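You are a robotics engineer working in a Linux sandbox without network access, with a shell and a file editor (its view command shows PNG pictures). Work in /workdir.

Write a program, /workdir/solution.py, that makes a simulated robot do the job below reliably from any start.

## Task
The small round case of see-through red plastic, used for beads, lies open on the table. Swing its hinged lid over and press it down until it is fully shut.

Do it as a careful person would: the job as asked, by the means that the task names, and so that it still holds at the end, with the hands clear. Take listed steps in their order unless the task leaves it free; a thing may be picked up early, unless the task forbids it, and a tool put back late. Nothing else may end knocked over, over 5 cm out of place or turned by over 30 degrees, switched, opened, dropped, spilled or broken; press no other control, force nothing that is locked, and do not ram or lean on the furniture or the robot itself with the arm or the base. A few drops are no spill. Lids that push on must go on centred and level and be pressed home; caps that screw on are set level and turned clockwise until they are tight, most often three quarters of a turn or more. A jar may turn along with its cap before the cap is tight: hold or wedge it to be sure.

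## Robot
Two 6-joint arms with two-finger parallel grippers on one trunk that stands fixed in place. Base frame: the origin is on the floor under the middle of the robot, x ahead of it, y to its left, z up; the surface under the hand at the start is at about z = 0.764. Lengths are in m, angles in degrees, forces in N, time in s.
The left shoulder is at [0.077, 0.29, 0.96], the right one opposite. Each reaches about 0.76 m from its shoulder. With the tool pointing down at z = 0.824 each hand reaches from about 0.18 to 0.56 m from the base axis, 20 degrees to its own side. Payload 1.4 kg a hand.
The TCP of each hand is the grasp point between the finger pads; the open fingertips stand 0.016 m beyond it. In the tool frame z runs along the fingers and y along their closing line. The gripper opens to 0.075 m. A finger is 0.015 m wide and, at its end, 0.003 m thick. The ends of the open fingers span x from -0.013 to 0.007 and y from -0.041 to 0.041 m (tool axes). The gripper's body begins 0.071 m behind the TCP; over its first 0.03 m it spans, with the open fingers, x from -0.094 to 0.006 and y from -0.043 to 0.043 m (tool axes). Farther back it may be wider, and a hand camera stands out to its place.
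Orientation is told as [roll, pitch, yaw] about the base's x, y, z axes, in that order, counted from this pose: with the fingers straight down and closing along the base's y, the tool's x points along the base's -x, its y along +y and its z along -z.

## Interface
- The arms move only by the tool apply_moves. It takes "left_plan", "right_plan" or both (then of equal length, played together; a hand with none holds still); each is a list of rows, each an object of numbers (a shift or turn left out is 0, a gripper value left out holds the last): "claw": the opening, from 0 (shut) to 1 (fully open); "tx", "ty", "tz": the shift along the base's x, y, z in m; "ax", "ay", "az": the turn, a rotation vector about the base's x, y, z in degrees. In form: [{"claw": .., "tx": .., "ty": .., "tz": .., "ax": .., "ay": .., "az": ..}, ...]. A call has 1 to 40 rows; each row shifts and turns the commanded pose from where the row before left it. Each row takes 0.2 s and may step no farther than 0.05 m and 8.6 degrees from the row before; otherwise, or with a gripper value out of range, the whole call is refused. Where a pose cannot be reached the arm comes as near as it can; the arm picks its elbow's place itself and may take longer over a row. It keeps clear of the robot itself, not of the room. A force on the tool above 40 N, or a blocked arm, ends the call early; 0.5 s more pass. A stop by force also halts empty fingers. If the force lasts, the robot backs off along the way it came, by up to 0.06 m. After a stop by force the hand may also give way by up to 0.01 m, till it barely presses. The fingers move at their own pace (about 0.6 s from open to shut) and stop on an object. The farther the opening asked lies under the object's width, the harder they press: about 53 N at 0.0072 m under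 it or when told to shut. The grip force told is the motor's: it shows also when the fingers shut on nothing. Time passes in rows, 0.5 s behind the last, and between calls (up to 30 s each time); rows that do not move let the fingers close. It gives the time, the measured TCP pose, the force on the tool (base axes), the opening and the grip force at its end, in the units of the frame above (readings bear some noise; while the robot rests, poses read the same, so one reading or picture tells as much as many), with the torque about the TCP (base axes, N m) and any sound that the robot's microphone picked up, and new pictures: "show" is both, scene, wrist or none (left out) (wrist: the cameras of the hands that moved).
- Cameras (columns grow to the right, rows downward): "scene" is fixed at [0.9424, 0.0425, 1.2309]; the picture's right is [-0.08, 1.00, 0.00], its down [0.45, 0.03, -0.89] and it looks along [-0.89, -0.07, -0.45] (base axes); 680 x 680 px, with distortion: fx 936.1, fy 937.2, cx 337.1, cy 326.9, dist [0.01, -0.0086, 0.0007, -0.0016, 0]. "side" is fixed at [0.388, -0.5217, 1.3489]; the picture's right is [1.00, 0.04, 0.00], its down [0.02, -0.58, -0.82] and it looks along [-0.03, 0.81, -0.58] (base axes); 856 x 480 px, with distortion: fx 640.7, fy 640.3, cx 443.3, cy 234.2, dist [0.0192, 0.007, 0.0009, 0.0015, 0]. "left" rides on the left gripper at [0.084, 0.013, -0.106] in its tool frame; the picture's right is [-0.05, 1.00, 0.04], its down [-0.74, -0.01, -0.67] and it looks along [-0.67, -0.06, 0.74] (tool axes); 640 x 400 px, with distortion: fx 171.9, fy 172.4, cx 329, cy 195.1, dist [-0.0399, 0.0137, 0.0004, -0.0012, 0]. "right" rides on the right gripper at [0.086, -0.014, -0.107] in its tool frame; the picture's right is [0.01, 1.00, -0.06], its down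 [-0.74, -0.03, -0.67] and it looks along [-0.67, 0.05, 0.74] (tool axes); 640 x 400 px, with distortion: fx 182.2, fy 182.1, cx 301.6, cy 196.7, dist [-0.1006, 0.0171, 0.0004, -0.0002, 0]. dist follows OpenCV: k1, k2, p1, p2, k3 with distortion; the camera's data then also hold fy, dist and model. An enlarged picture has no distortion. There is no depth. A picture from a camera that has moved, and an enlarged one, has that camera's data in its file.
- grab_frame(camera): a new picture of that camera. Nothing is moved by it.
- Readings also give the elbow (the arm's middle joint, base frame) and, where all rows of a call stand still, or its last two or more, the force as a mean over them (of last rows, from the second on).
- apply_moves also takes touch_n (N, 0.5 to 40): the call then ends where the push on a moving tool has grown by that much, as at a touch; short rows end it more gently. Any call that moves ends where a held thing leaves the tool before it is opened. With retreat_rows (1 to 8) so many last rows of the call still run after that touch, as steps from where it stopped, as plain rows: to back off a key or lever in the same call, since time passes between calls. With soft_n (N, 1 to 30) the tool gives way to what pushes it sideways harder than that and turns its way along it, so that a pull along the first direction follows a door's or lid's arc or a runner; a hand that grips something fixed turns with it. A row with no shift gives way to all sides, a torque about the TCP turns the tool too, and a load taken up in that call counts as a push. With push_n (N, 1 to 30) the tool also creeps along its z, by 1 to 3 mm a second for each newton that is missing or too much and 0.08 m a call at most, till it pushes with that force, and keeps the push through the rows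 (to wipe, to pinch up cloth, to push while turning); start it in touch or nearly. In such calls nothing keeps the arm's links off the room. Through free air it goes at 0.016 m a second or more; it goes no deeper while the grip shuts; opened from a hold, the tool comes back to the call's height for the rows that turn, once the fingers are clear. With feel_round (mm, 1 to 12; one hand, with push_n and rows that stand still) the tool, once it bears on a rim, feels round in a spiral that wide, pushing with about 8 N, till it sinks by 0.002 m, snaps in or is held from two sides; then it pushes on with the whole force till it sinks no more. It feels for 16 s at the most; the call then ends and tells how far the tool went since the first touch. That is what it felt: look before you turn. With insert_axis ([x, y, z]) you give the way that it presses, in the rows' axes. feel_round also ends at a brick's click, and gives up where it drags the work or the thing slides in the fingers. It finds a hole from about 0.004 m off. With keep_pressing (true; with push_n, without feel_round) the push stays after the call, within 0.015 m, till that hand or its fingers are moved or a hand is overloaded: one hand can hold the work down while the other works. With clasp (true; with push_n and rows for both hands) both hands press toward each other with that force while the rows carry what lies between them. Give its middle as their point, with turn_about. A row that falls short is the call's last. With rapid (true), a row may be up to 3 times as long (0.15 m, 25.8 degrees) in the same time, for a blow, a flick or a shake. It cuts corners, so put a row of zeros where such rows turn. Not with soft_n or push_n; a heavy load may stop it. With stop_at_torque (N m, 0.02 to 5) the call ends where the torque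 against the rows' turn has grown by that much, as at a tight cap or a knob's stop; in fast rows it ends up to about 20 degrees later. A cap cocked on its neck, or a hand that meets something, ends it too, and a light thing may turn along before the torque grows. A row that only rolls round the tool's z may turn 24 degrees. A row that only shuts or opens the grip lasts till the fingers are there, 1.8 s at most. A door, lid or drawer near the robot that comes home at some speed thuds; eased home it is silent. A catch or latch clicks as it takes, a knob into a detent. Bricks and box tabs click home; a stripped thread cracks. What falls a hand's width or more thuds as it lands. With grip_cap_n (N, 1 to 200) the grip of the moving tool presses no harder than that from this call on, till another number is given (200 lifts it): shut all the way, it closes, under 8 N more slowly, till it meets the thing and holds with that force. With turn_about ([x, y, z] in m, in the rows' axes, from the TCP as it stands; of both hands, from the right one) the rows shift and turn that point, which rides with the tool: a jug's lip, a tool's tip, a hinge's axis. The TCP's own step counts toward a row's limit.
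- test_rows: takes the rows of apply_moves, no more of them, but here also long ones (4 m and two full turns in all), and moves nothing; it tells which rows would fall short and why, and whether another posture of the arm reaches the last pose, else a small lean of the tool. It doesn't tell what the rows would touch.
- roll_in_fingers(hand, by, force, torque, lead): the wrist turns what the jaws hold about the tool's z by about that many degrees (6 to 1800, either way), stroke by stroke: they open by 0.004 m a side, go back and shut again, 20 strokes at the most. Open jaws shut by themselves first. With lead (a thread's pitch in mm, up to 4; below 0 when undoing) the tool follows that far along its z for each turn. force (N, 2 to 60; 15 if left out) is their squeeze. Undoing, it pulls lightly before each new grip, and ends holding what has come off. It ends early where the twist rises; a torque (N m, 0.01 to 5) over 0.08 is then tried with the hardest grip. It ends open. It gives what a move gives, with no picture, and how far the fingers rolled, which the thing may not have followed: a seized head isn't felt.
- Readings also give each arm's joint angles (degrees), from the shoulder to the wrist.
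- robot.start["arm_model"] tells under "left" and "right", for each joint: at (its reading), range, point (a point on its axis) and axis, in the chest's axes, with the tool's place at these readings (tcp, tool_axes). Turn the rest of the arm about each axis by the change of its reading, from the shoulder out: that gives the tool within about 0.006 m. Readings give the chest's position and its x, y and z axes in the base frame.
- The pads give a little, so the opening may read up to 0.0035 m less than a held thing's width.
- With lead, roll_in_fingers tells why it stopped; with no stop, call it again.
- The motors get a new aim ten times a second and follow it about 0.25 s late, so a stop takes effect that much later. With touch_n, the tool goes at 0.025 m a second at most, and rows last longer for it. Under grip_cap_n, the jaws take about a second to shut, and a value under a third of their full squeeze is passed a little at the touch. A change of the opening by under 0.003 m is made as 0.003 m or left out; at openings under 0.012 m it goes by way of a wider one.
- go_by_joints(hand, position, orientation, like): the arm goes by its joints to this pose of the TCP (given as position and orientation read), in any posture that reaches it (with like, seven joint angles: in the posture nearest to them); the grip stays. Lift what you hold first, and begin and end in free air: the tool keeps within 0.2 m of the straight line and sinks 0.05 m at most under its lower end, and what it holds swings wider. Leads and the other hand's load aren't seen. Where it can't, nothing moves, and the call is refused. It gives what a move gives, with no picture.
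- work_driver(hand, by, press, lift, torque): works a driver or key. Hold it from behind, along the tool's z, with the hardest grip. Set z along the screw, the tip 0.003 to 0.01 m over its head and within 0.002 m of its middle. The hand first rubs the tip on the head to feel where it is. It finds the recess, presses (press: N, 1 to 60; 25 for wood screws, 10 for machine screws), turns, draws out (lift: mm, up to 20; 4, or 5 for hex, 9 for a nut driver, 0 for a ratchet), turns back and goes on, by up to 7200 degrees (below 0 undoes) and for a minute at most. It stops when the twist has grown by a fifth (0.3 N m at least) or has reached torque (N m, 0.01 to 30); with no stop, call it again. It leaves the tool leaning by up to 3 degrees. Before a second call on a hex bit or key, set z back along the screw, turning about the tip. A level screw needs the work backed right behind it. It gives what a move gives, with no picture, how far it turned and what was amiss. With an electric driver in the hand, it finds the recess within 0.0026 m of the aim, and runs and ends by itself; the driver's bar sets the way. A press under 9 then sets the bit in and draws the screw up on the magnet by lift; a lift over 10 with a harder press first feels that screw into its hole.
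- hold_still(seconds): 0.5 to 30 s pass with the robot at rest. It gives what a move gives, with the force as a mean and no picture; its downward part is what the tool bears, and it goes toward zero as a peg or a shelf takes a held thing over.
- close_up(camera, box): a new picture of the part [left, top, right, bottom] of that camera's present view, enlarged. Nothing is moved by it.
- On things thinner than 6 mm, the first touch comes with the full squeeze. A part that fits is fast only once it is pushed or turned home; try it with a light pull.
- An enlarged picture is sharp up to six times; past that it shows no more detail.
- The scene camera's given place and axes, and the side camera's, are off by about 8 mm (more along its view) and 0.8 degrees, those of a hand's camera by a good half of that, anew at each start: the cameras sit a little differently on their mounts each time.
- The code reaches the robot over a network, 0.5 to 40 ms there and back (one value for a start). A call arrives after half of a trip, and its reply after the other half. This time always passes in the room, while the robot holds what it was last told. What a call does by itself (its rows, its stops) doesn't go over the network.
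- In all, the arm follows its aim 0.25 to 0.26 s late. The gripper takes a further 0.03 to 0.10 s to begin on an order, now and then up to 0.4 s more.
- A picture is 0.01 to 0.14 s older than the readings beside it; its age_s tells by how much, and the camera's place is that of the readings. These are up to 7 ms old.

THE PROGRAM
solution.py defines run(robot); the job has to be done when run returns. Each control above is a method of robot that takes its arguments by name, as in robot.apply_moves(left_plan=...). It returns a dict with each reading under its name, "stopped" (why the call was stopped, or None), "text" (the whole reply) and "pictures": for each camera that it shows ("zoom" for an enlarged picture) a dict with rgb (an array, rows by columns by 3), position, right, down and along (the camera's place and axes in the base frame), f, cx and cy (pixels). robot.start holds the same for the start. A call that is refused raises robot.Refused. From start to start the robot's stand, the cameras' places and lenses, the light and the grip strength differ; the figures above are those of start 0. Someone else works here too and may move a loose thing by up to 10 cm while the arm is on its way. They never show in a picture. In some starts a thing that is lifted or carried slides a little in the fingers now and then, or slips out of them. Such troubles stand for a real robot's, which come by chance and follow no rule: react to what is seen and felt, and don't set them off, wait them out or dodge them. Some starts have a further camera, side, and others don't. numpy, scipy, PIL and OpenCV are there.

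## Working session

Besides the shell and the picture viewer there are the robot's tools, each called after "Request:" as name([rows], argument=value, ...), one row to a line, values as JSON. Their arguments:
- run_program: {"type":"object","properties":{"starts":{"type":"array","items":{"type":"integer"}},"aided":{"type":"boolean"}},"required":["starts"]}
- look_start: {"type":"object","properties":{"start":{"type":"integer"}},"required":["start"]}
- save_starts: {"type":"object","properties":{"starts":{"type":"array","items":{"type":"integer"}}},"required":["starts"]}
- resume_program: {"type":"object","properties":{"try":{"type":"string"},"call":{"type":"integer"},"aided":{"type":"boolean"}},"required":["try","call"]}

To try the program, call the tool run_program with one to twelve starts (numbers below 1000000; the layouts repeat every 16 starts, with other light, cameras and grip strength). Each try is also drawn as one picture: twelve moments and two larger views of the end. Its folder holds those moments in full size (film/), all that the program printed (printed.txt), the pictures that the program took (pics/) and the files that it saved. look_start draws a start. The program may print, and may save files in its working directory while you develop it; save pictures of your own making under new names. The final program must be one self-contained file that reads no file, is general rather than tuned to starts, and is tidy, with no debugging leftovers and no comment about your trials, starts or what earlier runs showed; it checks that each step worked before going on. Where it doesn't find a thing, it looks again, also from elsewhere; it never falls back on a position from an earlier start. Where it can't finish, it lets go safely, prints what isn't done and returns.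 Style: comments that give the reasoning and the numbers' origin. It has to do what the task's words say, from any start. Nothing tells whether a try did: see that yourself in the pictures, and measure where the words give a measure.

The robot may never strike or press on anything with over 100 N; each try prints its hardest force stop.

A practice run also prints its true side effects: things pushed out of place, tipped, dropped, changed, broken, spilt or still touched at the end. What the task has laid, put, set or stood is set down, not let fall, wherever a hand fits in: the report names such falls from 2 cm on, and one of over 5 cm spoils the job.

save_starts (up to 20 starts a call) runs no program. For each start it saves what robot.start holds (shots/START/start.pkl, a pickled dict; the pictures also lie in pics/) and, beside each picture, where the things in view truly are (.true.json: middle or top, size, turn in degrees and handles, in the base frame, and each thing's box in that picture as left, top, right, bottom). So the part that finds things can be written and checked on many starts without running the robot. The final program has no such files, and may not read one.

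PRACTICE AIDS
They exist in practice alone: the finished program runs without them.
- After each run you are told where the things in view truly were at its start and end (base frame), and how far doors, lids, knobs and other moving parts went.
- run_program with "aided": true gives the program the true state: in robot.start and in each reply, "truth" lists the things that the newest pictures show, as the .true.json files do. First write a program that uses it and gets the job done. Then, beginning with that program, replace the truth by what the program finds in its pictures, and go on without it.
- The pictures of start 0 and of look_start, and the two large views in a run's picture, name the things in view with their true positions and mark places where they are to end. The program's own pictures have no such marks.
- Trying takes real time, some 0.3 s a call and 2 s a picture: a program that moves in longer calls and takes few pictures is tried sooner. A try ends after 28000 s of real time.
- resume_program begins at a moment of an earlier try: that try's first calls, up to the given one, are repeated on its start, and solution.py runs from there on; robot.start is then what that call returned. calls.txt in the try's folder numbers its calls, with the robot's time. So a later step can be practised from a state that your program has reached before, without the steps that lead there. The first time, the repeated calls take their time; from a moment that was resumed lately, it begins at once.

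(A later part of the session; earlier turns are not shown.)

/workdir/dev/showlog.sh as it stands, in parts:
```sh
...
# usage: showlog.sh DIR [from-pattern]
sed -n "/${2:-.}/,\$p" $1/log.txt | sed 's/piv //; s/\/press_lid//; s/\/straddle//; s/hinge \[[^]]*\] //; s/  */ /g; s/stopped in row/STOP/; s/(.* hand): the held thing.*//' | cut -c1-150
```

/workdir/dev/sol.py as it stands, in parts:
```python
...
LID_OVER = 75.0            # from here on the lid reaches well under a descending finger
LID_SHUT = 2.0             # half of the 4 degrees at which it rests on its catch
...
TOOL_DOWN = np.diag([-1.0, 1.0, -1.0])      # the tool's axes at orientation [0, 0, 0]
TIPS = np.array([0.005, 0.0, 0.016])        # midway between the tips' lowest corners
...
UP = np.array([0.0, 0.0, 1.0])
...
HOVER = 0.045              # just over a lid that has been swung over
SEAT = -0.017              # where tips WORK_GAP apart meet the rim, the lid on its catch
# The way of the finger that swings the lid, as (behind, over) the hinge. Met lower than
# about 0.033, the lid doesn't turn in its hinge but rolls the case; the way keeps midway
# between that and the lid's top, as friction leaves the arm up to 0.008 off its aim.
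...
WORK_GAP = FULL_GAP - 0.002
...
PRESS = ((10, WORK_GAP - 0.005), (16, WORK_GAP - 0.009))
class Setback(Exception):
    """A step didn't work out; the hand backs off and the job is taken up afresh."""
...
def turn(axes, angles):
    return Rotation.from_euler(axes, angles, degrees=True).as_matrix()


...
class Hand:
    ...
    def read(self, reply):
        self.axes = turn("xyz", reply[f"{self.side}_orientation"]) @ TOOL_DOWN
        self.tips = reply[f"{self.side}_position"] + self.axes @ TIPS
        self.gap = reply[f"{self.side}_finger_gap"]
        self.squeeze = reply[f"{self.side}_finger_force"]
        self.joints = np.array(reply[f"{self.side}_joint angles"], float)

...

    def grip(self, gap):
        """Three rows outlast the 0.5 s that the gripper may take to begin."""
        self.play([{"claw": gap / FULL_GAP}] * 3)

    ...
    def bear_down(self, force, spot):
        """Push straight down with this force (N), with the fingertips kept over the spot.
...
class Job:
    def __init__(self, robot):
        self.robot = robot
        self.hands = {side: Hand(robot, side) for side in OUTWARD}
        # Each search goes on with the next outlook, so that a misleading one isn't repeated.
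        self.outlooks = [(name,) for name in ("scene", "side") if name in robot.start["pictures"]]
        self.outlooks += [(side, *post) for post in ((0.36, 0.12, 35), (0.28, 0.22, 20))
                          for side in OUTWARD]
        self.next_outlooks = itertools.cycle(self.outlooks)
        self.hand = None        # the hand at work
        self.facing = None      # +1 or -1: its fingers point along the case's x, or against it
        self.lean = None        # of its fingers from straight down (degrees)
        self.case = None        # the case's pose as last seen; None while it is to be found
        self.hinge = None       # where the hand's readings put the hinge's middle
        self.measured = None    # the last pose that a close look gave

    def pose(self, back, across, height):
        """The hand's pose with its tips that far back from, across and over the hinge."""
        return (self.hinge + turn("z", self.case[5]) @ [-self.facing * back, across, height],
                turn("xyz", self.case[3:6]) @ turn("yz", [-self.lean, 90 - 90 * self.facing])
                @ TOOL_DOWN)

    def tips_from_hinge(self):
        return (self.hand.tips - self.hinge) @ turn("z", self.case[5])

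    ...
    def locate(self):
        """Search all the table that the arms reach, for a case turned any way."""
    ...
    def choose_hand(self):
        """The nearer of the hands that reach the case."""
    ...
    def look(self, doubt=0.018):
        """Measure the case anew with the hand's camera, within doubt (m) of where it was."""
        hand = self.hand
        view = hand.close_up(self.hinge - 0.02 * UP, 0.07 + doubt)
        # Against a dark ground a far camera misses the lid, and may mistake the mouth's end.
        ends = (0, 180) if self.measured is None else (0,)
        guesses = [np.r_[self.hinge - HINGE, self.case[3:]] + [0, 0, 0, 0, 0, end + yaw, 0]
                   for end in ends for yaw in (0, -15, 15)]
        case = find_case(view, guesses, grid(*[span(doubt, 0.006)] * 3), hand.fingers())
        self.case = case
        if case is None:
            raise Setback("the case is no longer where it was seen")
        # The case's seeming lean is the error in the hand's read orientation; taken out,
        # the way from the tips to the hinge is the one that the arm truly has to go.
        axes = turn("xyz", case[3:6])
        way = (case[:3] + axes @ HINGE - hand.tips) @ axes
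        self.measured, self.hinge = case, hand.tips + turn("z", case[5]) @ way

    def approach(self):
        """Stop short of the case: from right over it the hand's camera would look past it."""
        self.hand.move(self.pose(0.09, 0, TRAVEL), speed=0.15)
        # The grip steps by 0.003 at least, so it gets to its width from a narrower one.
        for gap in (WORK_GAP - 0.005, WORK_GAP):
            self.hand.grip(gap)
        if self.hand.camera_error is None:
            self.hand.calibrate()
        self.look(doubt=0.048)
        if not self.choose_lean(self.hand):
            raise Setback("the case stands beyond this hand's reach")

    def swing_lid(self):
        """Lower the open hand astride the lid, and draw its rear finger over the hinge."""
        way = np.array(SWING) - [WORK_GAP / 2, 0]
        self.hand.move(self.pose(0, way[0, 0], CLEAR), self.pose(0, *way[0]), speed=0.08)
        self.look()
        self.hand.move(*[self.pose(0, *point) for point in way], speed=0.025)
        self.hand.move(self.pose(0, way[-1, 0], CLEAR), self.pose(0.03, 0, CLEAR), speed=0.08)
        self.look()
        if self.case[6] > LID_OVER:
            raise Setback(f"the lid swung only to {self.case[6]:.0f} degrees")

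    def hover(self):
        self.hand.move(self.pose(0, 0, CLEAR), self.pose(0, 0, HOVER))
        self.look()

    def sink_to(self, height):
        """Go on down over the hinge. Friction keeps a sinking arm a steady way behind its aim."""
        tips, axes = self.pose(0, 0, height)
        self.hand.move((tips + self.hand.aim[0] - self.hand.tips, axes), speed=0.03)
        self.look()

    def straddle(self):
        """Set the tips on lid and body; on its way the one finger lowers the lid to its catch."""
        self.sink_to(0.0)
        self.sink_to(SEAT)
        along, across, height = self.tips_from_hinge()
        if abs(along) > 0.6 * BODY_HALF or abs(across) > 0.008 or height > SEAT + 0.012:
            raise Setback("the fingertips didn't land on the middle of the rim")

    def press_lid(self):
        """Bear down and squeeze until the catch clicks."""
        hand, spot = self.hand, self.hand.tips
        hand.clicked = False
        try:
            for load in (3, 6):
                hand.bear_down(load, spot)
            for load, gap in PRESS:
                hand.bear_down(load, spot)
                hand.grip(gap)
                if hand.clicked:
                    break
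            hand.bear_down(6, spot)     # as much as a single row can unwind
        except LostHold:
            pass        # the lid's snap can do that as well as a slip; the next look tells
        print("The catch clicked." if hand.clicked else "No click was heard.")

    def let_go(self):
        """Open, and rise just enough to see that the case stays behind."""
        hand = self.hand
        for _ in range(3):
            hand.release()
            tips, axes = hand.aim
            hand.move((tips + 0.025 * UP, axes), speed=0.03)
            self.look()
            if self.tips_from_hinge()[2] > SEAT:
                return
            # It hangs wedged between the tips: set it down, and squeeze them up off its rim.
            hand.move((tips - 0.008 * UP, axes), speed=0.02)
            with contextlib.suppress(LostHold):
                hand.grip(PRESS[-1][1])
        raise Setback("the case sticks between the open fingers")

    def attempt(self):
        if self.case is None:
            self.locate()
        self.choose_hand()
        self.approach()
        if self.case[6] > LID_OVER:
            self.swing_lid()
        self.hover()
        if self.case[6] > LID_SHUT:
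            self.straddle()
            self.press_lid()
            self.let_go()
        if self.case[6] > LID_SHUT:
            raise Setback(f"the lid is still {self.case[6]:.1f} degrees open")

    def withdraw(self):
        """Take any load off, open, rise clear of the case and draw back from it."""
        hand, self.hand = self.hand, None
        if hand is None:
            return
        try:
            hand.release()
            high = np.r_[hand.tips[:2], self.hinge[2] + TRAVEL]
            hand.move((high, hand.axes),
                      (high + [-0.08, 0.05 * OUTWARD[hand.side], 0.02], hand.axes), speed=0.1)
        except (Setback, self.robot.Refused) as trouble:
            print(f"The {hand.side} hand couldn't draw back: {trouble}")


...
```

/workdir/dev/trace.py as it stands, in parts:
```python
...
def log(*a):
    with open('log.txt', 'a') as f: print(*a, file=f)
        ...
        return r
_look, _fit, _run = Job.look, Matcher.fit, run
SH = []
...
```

Request:
run_program(starts=[17,18,25,28], aided=true)

```text
start 17: the program ran to its end; ended at 121 s after 98 calls; force stops 0; side effects: none; picture: runs/011_start17/film.png
truly, at the start (base frame, m): bead case lid middle [0.541, 0.012, 0.864], turned to 130.0 degrees (shut 0.0, open 130.0); round bead case middle [0.541, 0.01, 0.793], turned -89.0 degrees; wooden bead middle [0.541, -0.006, 0.765], turned -79.0 degrees; white paper sheet middle [0.653, 0.172, 0.754], its own corners [[0.506, 0.27, 0.754], [0.521, 0.055, 0.754], [0.8, 0.074, 0.754], [0.784, 0.29, 0.754]], 100% lying open; teaspoon middle [0.64, 0.032, 0.761], turned 3.0 degrees; sponge middle [0.585, 0.346, 0.77]; white paper strip middle [0.568, -0.364, 0.754], its own corners [[0.512, -0.224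, 0.754], [0.498, -0.499, 0.754], [0.623, -0.505, 0.754], [0.637, -0.23, 0.754]], 100% lying open
truly, at the end (base frame, m): bead case lid middle [0.53, -0.01, 0.813], turned to -0.0 degrees (shut 0.0, open 130.0); round bead case middle [0.535, 0.015, 0.793], turned -103.0 degrees; wooden bead middle [0.534, -0.001, 0.764], turned -107.0 degrees; teaspoon middle [0.64, 0.032, 0.761], turned 3.0 degrees; white paper sheet middle [0.653, 0.172, 0.754], its own corners [[0.506, 0.27, 0.754], [0.521, 0.055, 0.754], [0.8, 0.074, 0.754], [0.784, 0.29, 0.754]], 100% lying open; sponge middle [0.585, 0.346, 0.77]; gem bowl middle [0.748, -0.083, 0.793], turned -110.0 degrees; white paper strip middle [0.568, -0.364, 0.754], its own corners [[0.512, -0.224, 0.754], [0.498, -0.499, 0.754], [0.623, -0.505, 0.754], [0.637, -0.23, 0.754]], 100% lying open
truly, parts that move: bead case lid turns from 0 (shut) to 130 (open) degrees: 130 at the start, -0 to 130 on the way, -0 at the end
The catch clicked.
Done: the lid is shut (seen at -0.1 degrees).

start 18: the program ran to its end; ended at 114 s after 96 calls; force stops 0; side effects: none; picture: runs/011_start18/film.png
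truly, at the start (base frame, m): bead case lid middle [0.542, -0.078, 0.863], turned to 121.1 degrees (shut 0.0, open 130.0); round bead case middle [0.543, -0.075, 0.792], turned -96.0 degrees; white paper strip middle [0.523, -0.45, 0.753], its own corners [[0.486, -0.303, 0.753], [0.438, -0.574, 0.753], [0.561, -0.596, 0.753], [0.609, -0.325, 0.753]], 100% lying open; sponge middle [0.561, 0.259, 0.769]
truly, at the end (base frame, m): bead case lid middle [0.541, -0.103, 0.812], turned to -0.0 degrees (shut 0.0, open 130.0); round bead case middle [0.541, -0.078, 0.792], turned -91.0 degrees; teaspoon middle [0.644, -0.065, 0.76], turned -4.0 degrees; gem bowl middle [0.744, -0.16, 0.792], turned -101.0 degrees; white paper sheet middle [0.674, 0.072, 0.753], its own corners [[0.54, 0.188, 0.753], [0.529, -0.028, 0.753], [0.807, -0.043, 0.753], [0.819, 0.173, 0.753]], 100% lying open; sponge middle [0.561, 0.259, 0.769]; white paper strip middle [0.523, -0.45, 0.753], its own corners [[0.486, -0.303, 0.753], [0.438, -0.574, 0.753], [0.561, -0.596, 0.753], [0.609, -0.325, 0.753]], 100% lying open; plywood gift tag middle [0.598, 0.408, 0.755], turned -50.0 degrees
truly, parts that move: bead case lid turns from 0 (shut) to 130 (open) degrees: 121.1 at the start, 0 to 121.1 on the way, -0 at the end
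The catch clicked.
Done: the lid is shut (seen at -0.1 degrees).

start 25: the program ran to its end; ended at 108 s after 94 calls; force stops 0; side effects: none; picture: runs/011_start25/film.png
truly, at the start (base frame, m): bead case lid middle [0.501, 0.043, 0.879], turned to 130.0 degrees (shut 0.0, open 130.0); round bead case middle [0.501, 0.042, 0.808], turned -90.0 degrees; white paper strip middle [0.52, -0.333, 0.769], its own corners [[0.468, -0.192, 0.769], [0.448, -0.466, 0.769], [0.573, -0.475, 0.769], [0.593, -0.201, 0.769]], 100% lying open; white paper sheet middle [0.617, 0.202, 0.769], its own corners [[0.472, 0.303, 0.769], [0.483, 0.087, 0.769], [0.762, 0.101, 0.769], [0.751, 0.316, 0.769]], 100% lying open; teaspoon middle [0.601, 0.062, 0.776], turned 2.0 degrees; sponge middle [0.563, 0.407, 0.785]
truly, at the end (base frame, m): bead case lid middle [0.49, 0.025, 0.828], turned to -0.0 degrees (shut 0.0, open 130.0); round bead case middle [0.498, 0.048, 0.808], turned -110.0 degrees; teaspoon middle [0.601, 0.062, 0.776], turned 2.0 degrees; white paper sheet middle [0.617, 0.202, 0.769], its own corners [[0.472, 0.303, 0.769], [0.483, 0.087, 0.769], [0.762, 0.101, 0.769], [0.751, 0.316, 0.769]], 100% lying open; white paper strip middle [0.52, -0.333, 0.769], its own corners [[0.468, -0.192, 0.769], [0.448, -0.466, 0.769], [0.573, -0.475, 0.769], [0.593, -0.201, 0.769]], 100% lying open; gem bowl middle [0.721, -0.009, 0.808], turned -90.0 degrees; sponge middle [0.563, 0.407, 0.785]; string art plaque middle [0.579, -0.589, 0.927], turned 173.0 degrees; paint brush middle [0.578, -0.502, 0.773], turned 6.0 degrees
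truly, parts that move: bead case lid turns from 0 (shut) to 130 (open) degrees: 130 at the start, -0 to 130 on the way, -0 at the end
The catch clicked.
Done: the lid is shut (seen at -0.5 degrees).

start 28: the program ran to its end; ended at 104 s after 94 calls; force stops 0; side effects: none; picture: runs/011_start28/film.png
truly, at the start (base frame, m): bead case lid middle [0.455, -0.046, 0.866], turned to 125.0 degrees (shut 0.0, open 130.0); round bead case middle [0.456, -0.044, 0.795], turned -96.0 degrees; white paper sheet middle [0.587, 0.103, 0.756], its own corners [[0.453, 0.218, 0.756], [0.442, 0.002, 0.756], [0.72, -0.012, 0.756], [0.732, 0.203, 0.756]], 100% lying open; teaspoon middle [0.557, -0.035, 0.763], turned -4.0 degrees; white paper strip middle [0.437, -0.419, 0.756], its own corners [[0.399, -0.273, 0.756], [0.351, -0.544, 0.756], [0.474, -0.566, 0.758], [0.522, -0.295, 0.756]], 100% lying open; sponge middle [0.548, 0.341, 0.772]; plywood gift tag middle [0.491, 0.435, 0.757], turned -93.0 degrees; gem bowl middle [0.654, -0.134, 0.795], turned -65.0 degrees
truly, at the end (base frame, m): bead case lid middle [0.454, -0.072, 0.815], turned to -0.0 degrees (shut 0.0, open 130.0); round bead case middle [0.454, -0.047, 0.795], turned -90.0 degrees; teaspoon middle [0.557, -0.035, 0.763], turned -4.0 degrees; gem bowl middle [0.654, -0.134, 0.795], turned -65.0 degrees; sponge middle [0.548, 0.341, 0.772]; plywood gift tag middle [0.491, 0.435, 0.757], turned -93.0 degrees; white paper sheet middle [0.587, 0.103, 0.756], its own corners [[0.453, 0.218, 0.756], [0.442, 0.002, 0.756], [0.72, -0.012, 0.756], [0.732, 0.203, 0.756]], 100% lying open; white paper strip middle [0.437, -0.419, 0.756], its own corners [[0.399, -0.273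, 0.756], [0.351, -0.544, 0.756], [0.474, -0.566, 0.758], [0.522, -0.295, 0.756]], 100% lying open; plywood gift tag middle [0.623, 0.429, 0.757], turned -68.0 degrees; ink pad lid middle [0.524, 0.577, 0.773], turned to -0.0 degrees (shut 0.0, open 180.0)
truly, parts that move: bead case lid turns from 0 (shut) to 130 (open) degrees: 125 at the start, -0 to 125 on the way, -0 at the end; ink pad lid turns from 0 (shut) to 180 (open) degrees: -0 at the start, -0 to -0 on the way, -0 at the end
The catch clicked.
Done: the lid is shut (seen at 0.2 degrees).
```

```bash
cd /workdir && for d in runs/011_*; do echo $d; grep -m1 -B4 -A4 "^grip/press" $d/log.txt | sed 's/piv //; s/\/press_lid//; s/hinge \[[^]]*\] //; s/  */ /g' | cut -c1-150; grep TRIAL $d/log.txt | sed 's/  */ /g; s/TRIAL //'; done
```

```text
runs/011_start17
 look 0.9 lean 50 ang [-2.2 -1.3 1.1 5.3] tips [ 4.1 -0.3 -14.1] lag [ 2. -2.8 10.3]
bear_down l 27.4 [531. -0.9 839.1] F [-2.2 2.2 1.8] gap 0.0732 0.1 lid 3.8 [0.54, 0.012, 0.832] yaw -90.0 tilt 0 
bear_down l 28.9 [530.9 -0.6 837.3] F [ 0.4 -1.3 4.8] gap 0.0732 1.1 lid 3.6 [0.54, 0.012, 0.832] yaw -90.0 tilt 0 
bear_down l 31.5 [529. 0. 832.8] F [-1.8 0.3 10. ] gap 0.0709 41.0 lid -0.0 [0.539, 0.011, 0.832] yaw -90.0 tilt 0 click 
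grip l 32.8 [528.7 -0.1 832.8] F [-2.2 1.7 9.3] gap 0.0712 33.8 lid -0.0 [0.539, 0.011, 0.832] yaw -90.0 tilt 0 
bear_down l 35.1 [530.8 0.5 835.5] F [-3.7 2.8 7.4] gap 0.0704 26.7 lid -0.0 [0.54, 0.011, 0.832] yaw -90.0 tilt 1 
release/let_go l 36.6 [533.3 -0.6 840.2] F [-2.2 2.2 0.1] gap 0.075 0.0 lid -0.0 [0.539, 0.011, 0.832] yaw -90.0 tilt 0 
let_go l 38.2 [528. 4. 849.8] F [ 1.1 0. -2. ] gap 0.075 0.1 lid -0.0 [0.538, 0.013, 0.832] yaw -92.0 tilt 0 
 look 0.91 lean 50 ang [-1.2 -1.1 0.5 -0.2] tips [-0.4 2.9 -9. ] lag [ -3. 3.8 -10.8]
C 0.07 tips [ 0.9 -0.4 -17.8] sq (0.0682, 11.6) rows2 kick [2.7 0.4 4. ] open (0.075, 0.0) moved [0. 0. 0.] -1.0 tilt 0 h -3 lid -0.3
D 0.07 tips [ 0. 0.7 -15.9] sq (0.0689, 23.7) rows2 kick [0.3 0.7 2.1] open (0.075, 0.0) moved [-1. 1. 0.] -2.0 tilt 0 h -6 lid -0.3
C 0.073 tips [ 0.6 0.6 -18.9] sq (0.0722, 46.6) rows2 kick [ 0.9 -0. 4.9] open (0.075, 0.1) moved [0. 1. 0.] -3.0 tilt 0 h -6 lid -0.3
D 0.073 tips [ -0.6 0.2 -18.8] sq (0.0721, 47.4) rows2 kick [ 4.8 -2.9 8.3] open (0.075, 0.0) moved [-1. 0. 0.] -4.0 tilt 0 h -3 lid -0.1
runs/011_start18
 look 0.93 lean 35 ang [-1.4 2.1 -4.3 4.3] tips [ 2.3 -1.5 -17.7] lag [ 3.1 -0.3 7.3]
bear_down r 26.6 [544. -78.3 827.5] F [4.9 2.7 3.3] gap 0.0732 1.1 lid 4.0 [0.543, -0.075, 0.831] yaw -96.0 tilt 0 
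bear_down r 27.9 [543.3 -78. 826.2] F [-1.4 -0.2 6.3] gap 0.0732 1.7 lid 4.0 [0.543, -0.075, 0.831] yaw -96.0 tilt 0 
bear_down r 29.4 [542.4 -78.1 824.7] F [-2.5 -1.4 9.1] gap 0.0735 2.1 lid 3.8 [0.543, -0.075, 0.831] yaw -96.0 tilt 0 
grip r 31.2 [543.3 -77.6 826.4] F [-1.6 -0.8 10.9] gap 0.069 6.6 lid 1.8 [0.543, -0.075, 0.831] yaw -96.0 tilt 0 
bear_down r 33.1 [541.4 -78.6 825. ] F [-0.3 0.5 15.6] gap 0.069 6.0 lid 1.7 [0.543, -0.075, 0.831] yaw -96.0 tilt 0 
grip r 34.5 [541.4 -78.3 824.8] F [-0.7 -0.1 15.5] gap 0.0675 25.4 lid 0.0 [0.543, -0.075, 0.831] yaw -96.0 tilt 0 click 
bear_down r 37.2 [544.4 -77.6 828.8] F [-5.4 -2.1 7.9] gap 0.0651 12.2 lid -0.0 [0.543, -0.075, 0.831] yaw -96.0 tilt 0 
release/let_go r 38.7 [547.4 -76.3 831.8] F [1.6 1.3 0.6] gap 0.075 0.0 lid -0.0 [0.543, -0.075, 0.831] yaw -96.0 tilt 0 
C 0.07 tips [ 0.1 0.8 -16.9] sq (0.0696, 18.2) rows1 kick [3. 0.2 2.6] open (0.075, 0.1) moved [ 0. -1. 0.] 0.0 tilt 0 h -6 lid -0.2
D 0.07 tips [ 1.7 0.6 -16.8] sq (0.069, 15.1) rows1 kick [-3.2 -0.1 -3.2] open (0.075, 0.0) moved [-1. -1. 0.] 1.0 tilt 0 h -12 lid -0.1
C 0.073 tips [ 1.1 -0.6 -18.9] sq (0.0726, 34.7) rows1 kick [ 3.5 -1.4 4.4] open (0.075, 0.0) moved [0. 0. 0.] 2.0 tilt 0 h -9 lid -0.0
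D 0.073 tips [ 1.3 -0.3 -19.4] sq (0.0726, 34.6) rows1 kick [1.8 0.6 0.8] open (0.075, 0.0) moved [-1. -2. 0.] 1.0 tilt 1 h -12 lid -0.1
runs/011_start25
 look 0.89 lean 35 ang [ 0. 3.1 -2. 4.4] tips [ 2.3 -1.2 -16.7] lag [ 2.3 -2.9 8.4]
bear_down l 26.3 [501.9 42.7 843.2] F [-1.9 0.3 2.2] gap 0.0731 0.3 lid 4.1 [0.501, 0.042, 0.847] yaw -90.0 tilt 0 
bear_down l 27.6 [501.8 42.9 842.1] F [ 1.9 -2.4 5.7] gap 0.0731 0.9 lid 3.9 [0.502, 0.042, 0.847] yaw -90.0 tilt 0 
bear_down l 29.1 [500.9 43.4 840.3] F [-3.6 2.9 9.3] gap 0.0734 2.3 lid 3.4 [0.501, 0.042, 0.847] yaw -90.0 tilt 0 
grip l 30.8 [500.9 44.2 840. ] F [-1.7 1. 9.6] gap 0.07 18.7 lid -0.0 [0.502, 0.042, 0.847] yaw -90.0 tilt 0 click 
bear_down l 32.1 [501.4 43.7 841.1] F [-1.7 1.5 6.4] gap 0.07 18.5 lid -0.0 [0.501, 0.042, 0.847] yaw -90.0 tilt 0 
release/let_go l 33.4 [503.2 42.8 843. ] F [-0.7 0.1 -0.3] gap 0.075 0.0 lid -0.0 [0.501, 0.042, 0.847] yaw -90.0 tilt 0 
let_go l 34.9 [498.4 45.3 855.3] F [ 0.1 0.2 -2.8] gap 0.075 0.0 lid -0.0 [0.501, 0.042, 0.847] yaw -91.0 tilt 0 
 look 0.88 lean 35 ang [ 0.9 2.6 -2.8 -0.3] tips [-1.4 2.4 -6.8] lag [ -3.3 1.8 -10.9]
C 0.07 tips [ -0.3 -0.2 -17.4] sq (0.0692, 23.2) rows1 kick [1.7 0.2 1. ] open (0.075, 0.1) moved [0. 0. 0.] 0.0 tilt 0 h -4 lid -0.3
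D 0.07 tips [ 0.4 0.5 -17.6] sq (0.0689, 20.8) LOST kick [ 4.2 -3.2 7.4] open (0.075, 0.1) moved [ 2. -1. 0.] -3.0 tilt 0 h -5 lid -0.0
C 0.073 tips [ 0.6 -0.7 -18.7] sq (0.0725, 35.5) rows1 kick [-1.1 -0.7 1. ] open (0.075, 0.2) moved [-2. 4. 0.] -7.0 tilt 0 h -15 lid -0.1
D 0.073 tips [ 1.9 0.9 -18.9] sq (0.0728, 35.4) rows1 kick [-0.5 -0. 0.9] open (0.075, 0.0) moved [-1. 3. 0.] -5.0 tilt 1 h -17 lid -0.5
runs/011_start28
 look 0.95 lean 35 ang [-0.4 1.9 -6.3 4.7] tips [ 2.1 -0.9 -15.2] lag [2.1 1.9 9.5]
bear_down r 25.7 [453.9 -48.4 829.3] F [0.7 0.5 2.2] gap 0.0731 0.1 lid 4.1 [0.455, -0.044, 0.834] yaw -96.0 tilt 0 
bear_down r 26.8 [453.8 -48.5 828.4] F [-1.1 -0.9 5.3] gap 0.0733 0.6 lid 3.9 [0.456, -0.044, 0.834] yaw -96.0 tilt 0 
bear_down r 28.1 [453.4 -48.3 827.3] F [-1.9 -2.3 7.9] gap 0.0733 1.5 lid 3.6 [0.456, -0.044, 0.834] yaw -96.0 tilt 0 
grip r 29.9 [453.8 -47.8 827.4] F [-0.8 -0.7 9.3] gap 0.0697 12.1 lid -0.0 [0.456, -0.044, 0.834] yaw -96.0 tilt 0 click 
bear_down r 31.2 [454.9 -47.9 828.2] F [-3.5 -2.1 5.9] gap 0.0695 11.1 lid -0.0 [0.456, -0.044, 0.834] yaw -96.0 tilt 0 
release/let_go r 32.7 [456.3 -46.3 831. ] F [-2.8 -2.3 0.1] gap 0.0751 0.1 lid -0.0 [0.456, -0.044, 0.834] yaw -96.0 tilt 0 
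let_go r 34.2 [452.9 -49.7 845.3] F [ 0. -0.9 -2. ] gap 0.0751 0.0 lid -0.0 [0.456, -0.044, 0.834] yaw -96.0 tilt 0 
 look 0.91 lean 35 ang [ 0. 1.7 -6. 0.1] tips [-2. -3.7 -2.6] lag [-2.3 -2. -8. ]
C 0.07 tips [ 1.9 0.1 -16. ] sq (0.0697, 20.7) rows1 kick [ 1.4 -0.4 1.7] open (0.0751, 0.0) moved [0. 0. 0.] 0.0 tilt 0 h -1 lid 0.1
D 0.07 tips [ 1.1 -0.6 -17.5] sq (0.0697, 20.1) rows1 kick [ 0.4 -0.2 0.8] open (0.0751, 0.0) moved [-1. -1. 0.] 1.0 tilt 0 h -3 lid 0.3
C 0.073 tips [ -0.4 0.5 -18.2] sq (0.0724, 35.7) rows1 kick [-0.2 0.1 0.7] open (0.0751, 0.0) moved [0. 0. 0.] 1.0 tilt 0 h -7 lid 0.2
D 0.073 tips [ -1.7 -0.2 -20.8] sq (0.0724, 35.6) rows1 kick [0.5 0.2 0.4] open (0.0751, 0.1) moved [-1. -2. 0.] 3.0 tilt 0 h -6 lid 0.2
```

```bash
cd /workdir && grep -B7 "TRIAL . 0.073" runs/011_start25/log.txt | sed 's/piv //; s/hinge \[[^]]*\] //; s/  */ /g' | cut -c1-150; echo; grep -B2 -A1 "TRIAL" runs/009_start28/log.txt | head -4 | sed 's/piv //; s/hinge \[[^]]*\] //; s/  */ /g' | cut -c1-150;  grep -B2 -A1 "TRIAL B 0" runs/009_start25/log.txt | sed 's/piv //; s/hinge \[[^]]*\] //; s/  */ /g' | cut -c1-150
```

```text
bear_down/trial l 79.9 [501.3 42.4 839.1] F [-0.9 -0.9 6.6] gap 0.0734 1.6 lid -0.0 [0.503, 0.041, 0.847] yaw -94.0 tilt 0 
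bear_down/trial l 81.4 [500.6 42.4 837.5] F [-0.8 1.7 10.6] gap 0.0734 3.2 lid -0.0 [0.503, 0.041, 0.847] yaw -94.0 tilt 0 
grip/trial l 82.5 [500.6 42.5 837.3] F [-1.1 0.6 11.1] gap 0.0725 35.5 lid -0.0 [0.503, 0.041, 0.847] yaw -94.0 tilt 0 
bear_down/trial l 83.8 [502.1 42.7 838.5] F [-3.2 0.9 7.4] gap 0.0725 35.7 lid -0.0 [0.503, 0.04, 0.847] yaw -94.0 tilt 0 
trial l 85.2 [501. 42. 839.5] F [-2.9 1.8 0.6] gap 0.075 0.2 lid -0.0 [0.503, 0.041, 0.847] yaw -95.0 tilt 0 
trial l 86.7 [491.8 48.1 847.5] F [-0.1 1.3 -2.1] gap 0.075 0.1 lid -0.0 [0.501, 0.045, 0.847] yaw -101.0 tilt 0 
 look 0.81 lean 35 ang [ 0.6 2.6 -12.9 -0.1] tips [ -9.4 1.1 -15.2] lag [-10. 6.6 -17.1]
TRIAL C 0.073 tips [ 0.6 -0.7 -18.7] sq (0.0725, 35.5) rows1 kick [-1.1 -0.7 1. ] open (0.075, 0.2) moved [-2. 4. 0.] -7.0 tilt 0 h -15 lid -0.1
--
bear_down/trial l 97.0 [499.9 47.2 838.9] F [-4.1 2.9 6.1] gap 0.0734 2.0 lid -0.0 [0.5, 0.045, 0.847] yaw -101.0 tilt 0 
bear_down/trial l 98.6 [499.2 47.2 837.4] F [-2.5 1.4 10.6] gap 0.0736 3.5 lid -0.0 [0.5, 0.045, 0.847] yaw -101.0 tilt 0 
grip/trial l 99.7 [499.3 47.1 837.1] F [-4.1 2.4 10.7] gap 0.0728 35.4 lid -0.0 [0.5, 0.045, 0.847] yaw -101.0 tilt 0 
bear_down/trial l 101.2 [500.1 46.6 838.3] F [-3.9 2.2 6.1] gap 0.0725 34.9 lid -0.0 [0.5, 0.045, 0.847] yaw -101.0 tilt 0 
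trial l 102.5 [499.6 46.6 839.2] F [-0.7 0.6 0.3] gap 0.075 0.0 lid -0.0 [0.499, 0.045, 0.847] yaw -101.0 tilt 1 
trial l 104.0 [489.7 52.4 845.8] F [-0.9 0.7 -1.8] gap 0.075 0.1 lid -0.0 [0.499, 0.048, 0.847] yaw -106.0 tilt 0 
 look 0.87 lean 35 ang [ 0.7 2.4 -17.5 -0.5] tips [-10.3 1.2 -17. ] lag [-10.7 6.3 -18.6]
TRIAL D 0.073 tips [ 1.9 0.9 -18.9] sq (0.0728, 35.4) rows1 kick [-0.5 -0. 0.9] open (0.075, 0.0) moved [-1. 3. 0.] -5.0 tilt 1 h -17 lid -0.5

grip/trial r 48.7 [453.1 -48. 824.3] F [-0.4 -0.2 0.1] gap 0.0751 0.2 lid -0.0 [0.455, -0.045, 0.834] yaw -96.0 tilt 0 
trial r 50.6 [448.8 -51.7 863.1] F [ 0. -0.9 -3.5] gap 0.0751 0.2 lid -0.0 [0.45, -0.049, 0.872] yaw -96.0 tilt 1 
TRIAL A 0 tips [ -0.2 -0.4 -21.9] sq (0.0742, 18.7) open (0.0751, 0.2) moved [-5. -4. 38.] 0.0 tilt 0
 look 0.95 lean 35 ang [-1.2 2.2 -5.2 -0.2] tips [ -0. -0.2 -22.9] lag [ -4.7 -4. -11.3]
grip/trial l 67.5 [499. 45.3 838.2] F [-2.2 1.9 -0.2] gap 0.075 0.4 lid -0.0 [0.501, 0.045, 0.847] yaw -93.0 tilt 0 
trial l 69.4 [493.7 48.5 874.8] F [ 1.1 -1.8 -4.5] gap 0.075 0.2 lid -0.0 [0.495, 0.048, 0.883] yaw -93.0 tilt 1 
TRIAL B 0 tips [ -0.1 0. -22.1] sq (0.0742, 24.9) open (0.075, 0.4) moved [-6. 3. 36.] 0.0 tilt 0
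 look 0.95 lean 35 ang [ 1.2 2.8 -4.5 0.1] tips [ 0.2 -0.1 -23. ] lag [ -5.7 3.5 -13.5]
```

```bash
cd /workdir && python - <<'E'
s=open('dev/sol.py').read()
def rep(a,b,n=1):
    global s
    assert s.count(a)==n,(a,s.count(a))
    s=s.replace(a,b)
rep('''SEAT = -0.017              # where tips WORK_GAP apart meet the rim, the lid on its catch
''','''SEAT = -0.017              # where tips WORK_GAP apart meet the rim, the lid on its catch
WEDGED = -0.024            # where fully open tips meet the rim of the shut case
''')
rep('''    def grip(self, gap):
''','''    def confirm_aim(self):
        """Give the aim as an absolute pose, as a stop leaves it some millimetres uncertain."""
        tips, axes = self.aim
        angles = Rotation.from_matrix(axes @ TOOL_DOWN).as_euler("xyz", degrees=True)
        with contextlib.suppress(self.robot.Refused):
            self.read(self.robot.go_by_joints(
                hand=self.side, position=(tips - axes @ TIPS).tolist(),
                orientation=angles.tolist(), like=self.joints.tolist()))

    def grip(self, gap):
''')
rep('''        # The grip steps by 0.003''','''        self.hand.confirm_aim()
        # The grip steps by 0.003''')
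rep('''        self.measured = None    # the last pose that a close look gave
''','''        self.measured = None    # the last pose that a close look gave
        self.latched = False    # the catch has clicked, or has had the hardest squeeze
''')
rep('''        self.measured, self.hinge = case, hand.tips + turn("z", case[5]) @ way
''','''        self.measured, self.hinge = case, hand.tips + turn("z", case[5]) @ way

    def look_again(self):
        """With the fingers around the lid, the hand can't follow a case that has been moved."""
        before = self.hinge
        self.look()
        if np.linalg.norm((self.hinge - before)[:2]) > 0.012:
            raise Setback("the case has shifted under the hand")
''')
rep('''self.pose(0, *way[0]), speed=0.08)
        self.look()
''','''self.pose(0, *way[0]), speed=0.08)
        self.look_again()
''')
rep('''self.pose(0, 0, HOVER))
        self.look()
''','''self.pose(0, 0, HOVER))
        self.look_again()
''')
rep('''axes), speed=0.03)
        self.look()

    def straddle''','''axes), speed=0.03)
        self.look_again()

    def straddle''')
rep('''        self.sink_to(0.0)
''','''        self.hand.clicked = False
        self.sink_to(0.0)
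''')
a=s.index('    def press_lid'); b=s.index('    def let_go')
s=s[:a]+'''    def press_lid(self):
        """Bear down and squeeze until the catch clicks."""
        hand, spot, firm = self.hand, self.hand.tips, False
        # The lid's snap can take the squeeze off as well as a slip; the click tells which.
        with contextlib.suppress(LostHold):
            for load in (3, 6):
                hand.bear_down(load, spot)
            for load, gap in PRESS:
                hand.bear_down(load, spot)
                hand.grip(gap)
                if hand.clicked:
                    break
            else:
                firm = hand.squeeze > 35        # well over the 25 N of a stiff catch
            hand.bear_down(6, spot)             # what a single row can unwind
        self.latched = hand.clicked or firm
        print("The catch clicked." if hand.clicked else "No click was heard.")

'''+s[b:]
rep("tips + 0.025 * UP","tips + 0.03 * UP")
rep("if self.tips_from_hinge()[2] > SEAT:","if self.tips_from_hinge()[2] > WEDGED + 0.004:")
a=s.index('    def attempt'); b=s.index('    def withdraw')
s=s[:a]+'''    def is_shut(self):
        """The last degree or two in the catch don't show for sure, so the click has to agree."""
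        return self.latched and self.case[6] < LID_SHUT

    def attempt(self):
        if self.case is None:
            self.locate()
        self.choose_hand()
        self.approach()
        if self.case[6] > LID_OVER:
            self.swing_lid()
        self.hover()
        if not self.is_shut():
            self.straddle()
            self.press_lid()
            self.let_go()
        if not self.is_shut():
            raise Setback(f"the lid isn't home yet (seen at {self.case[6]:.1f} degrees)")

'''+s[b:]
open('dev/sol.py','w').write(s)
t=open('dev/trace.py').read()
t=t.replace("_look, _fit, _run =","""    def go_by_joints(s, **kw):
        try: r = s._r.go_by_joints(**kw)
        except s._r.Refused as e: log('GBJ refused', e); raise
        log('GBJ', r['t'], np.array(r[kw['hand'] + '_position']) * 1000, np.array(r[kw['hand'] + '_joint angles']) - kw['like'], r['stopped']); return r
_look, _fit, _run =""")
open('dev/trace.py','w').write(t)
E
cat dev/sol.py dev/trace.py > solution.py; python -c "import solution"
cat > dev/stats.py <<'E'
import sys,re,glob,numpy as np
np.set_printoptions(precision=1,suppress=True,linewidth=220)
V=lambda s:np.array(re.split(r'[ ,]+',s.strip()),float)
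for d in sorted(sum((glob.glob(f'runs/{p}*') for p in sys.argv[1:]),[])):
    L=open(d+'/log.txt').read().splitlines()
    looks=[(float(l.split()[1]),V(re.search(r'hinge \[(.*?)\]',l)[1]),V(re.search(r'ang \[(.*?)\]',l)[1]),V(re.search(r'tips \[(.*?)\]',l)[1]),l.split()[3]) for l in L if l.startswith('   look') and 'FAILED' not in l]
    sh=[np.linalg.norm((b[1]-a[1])[:2]) for a,b in zip(looks,looks[1:])]
    tl=[int(m[1]) for l in L if (m:=re.search(r'tilt (\d+)',l))]
    yw=[float(m[1]) for l in L if (m:=re.search(r'yaw (-?[\d.]+)',l))]
    gr=[re.search(r'gap (\S+ \S+)',l)[1]+('*' if 'click' in l else '') for l in L if l.startswith('grip/press')]
    side=[l.split()[1] for l in L if l.startswith('hover')]
    print(d[9:],*side,looks[-1][4],'share',min(l[0] for l in looks),'shift',np.array(sh[:1]),round(max(sh[1:]),1),'lids',np.array([l[2][3] for l in looks[1:]]),'seat',looks[-2][3],'h',looks[-1][3][2],gr,'tilt',max(tl+[0]),'dyaw',yw[-1]-yw[0] if yw else round(looks[-1][2][2]-looks[1][2][2]),'STOP'*sum('stopped' in l for l in L),'FAIL'*sum('FAILED' in l for l in L))
E
```

```text
(no output)
```

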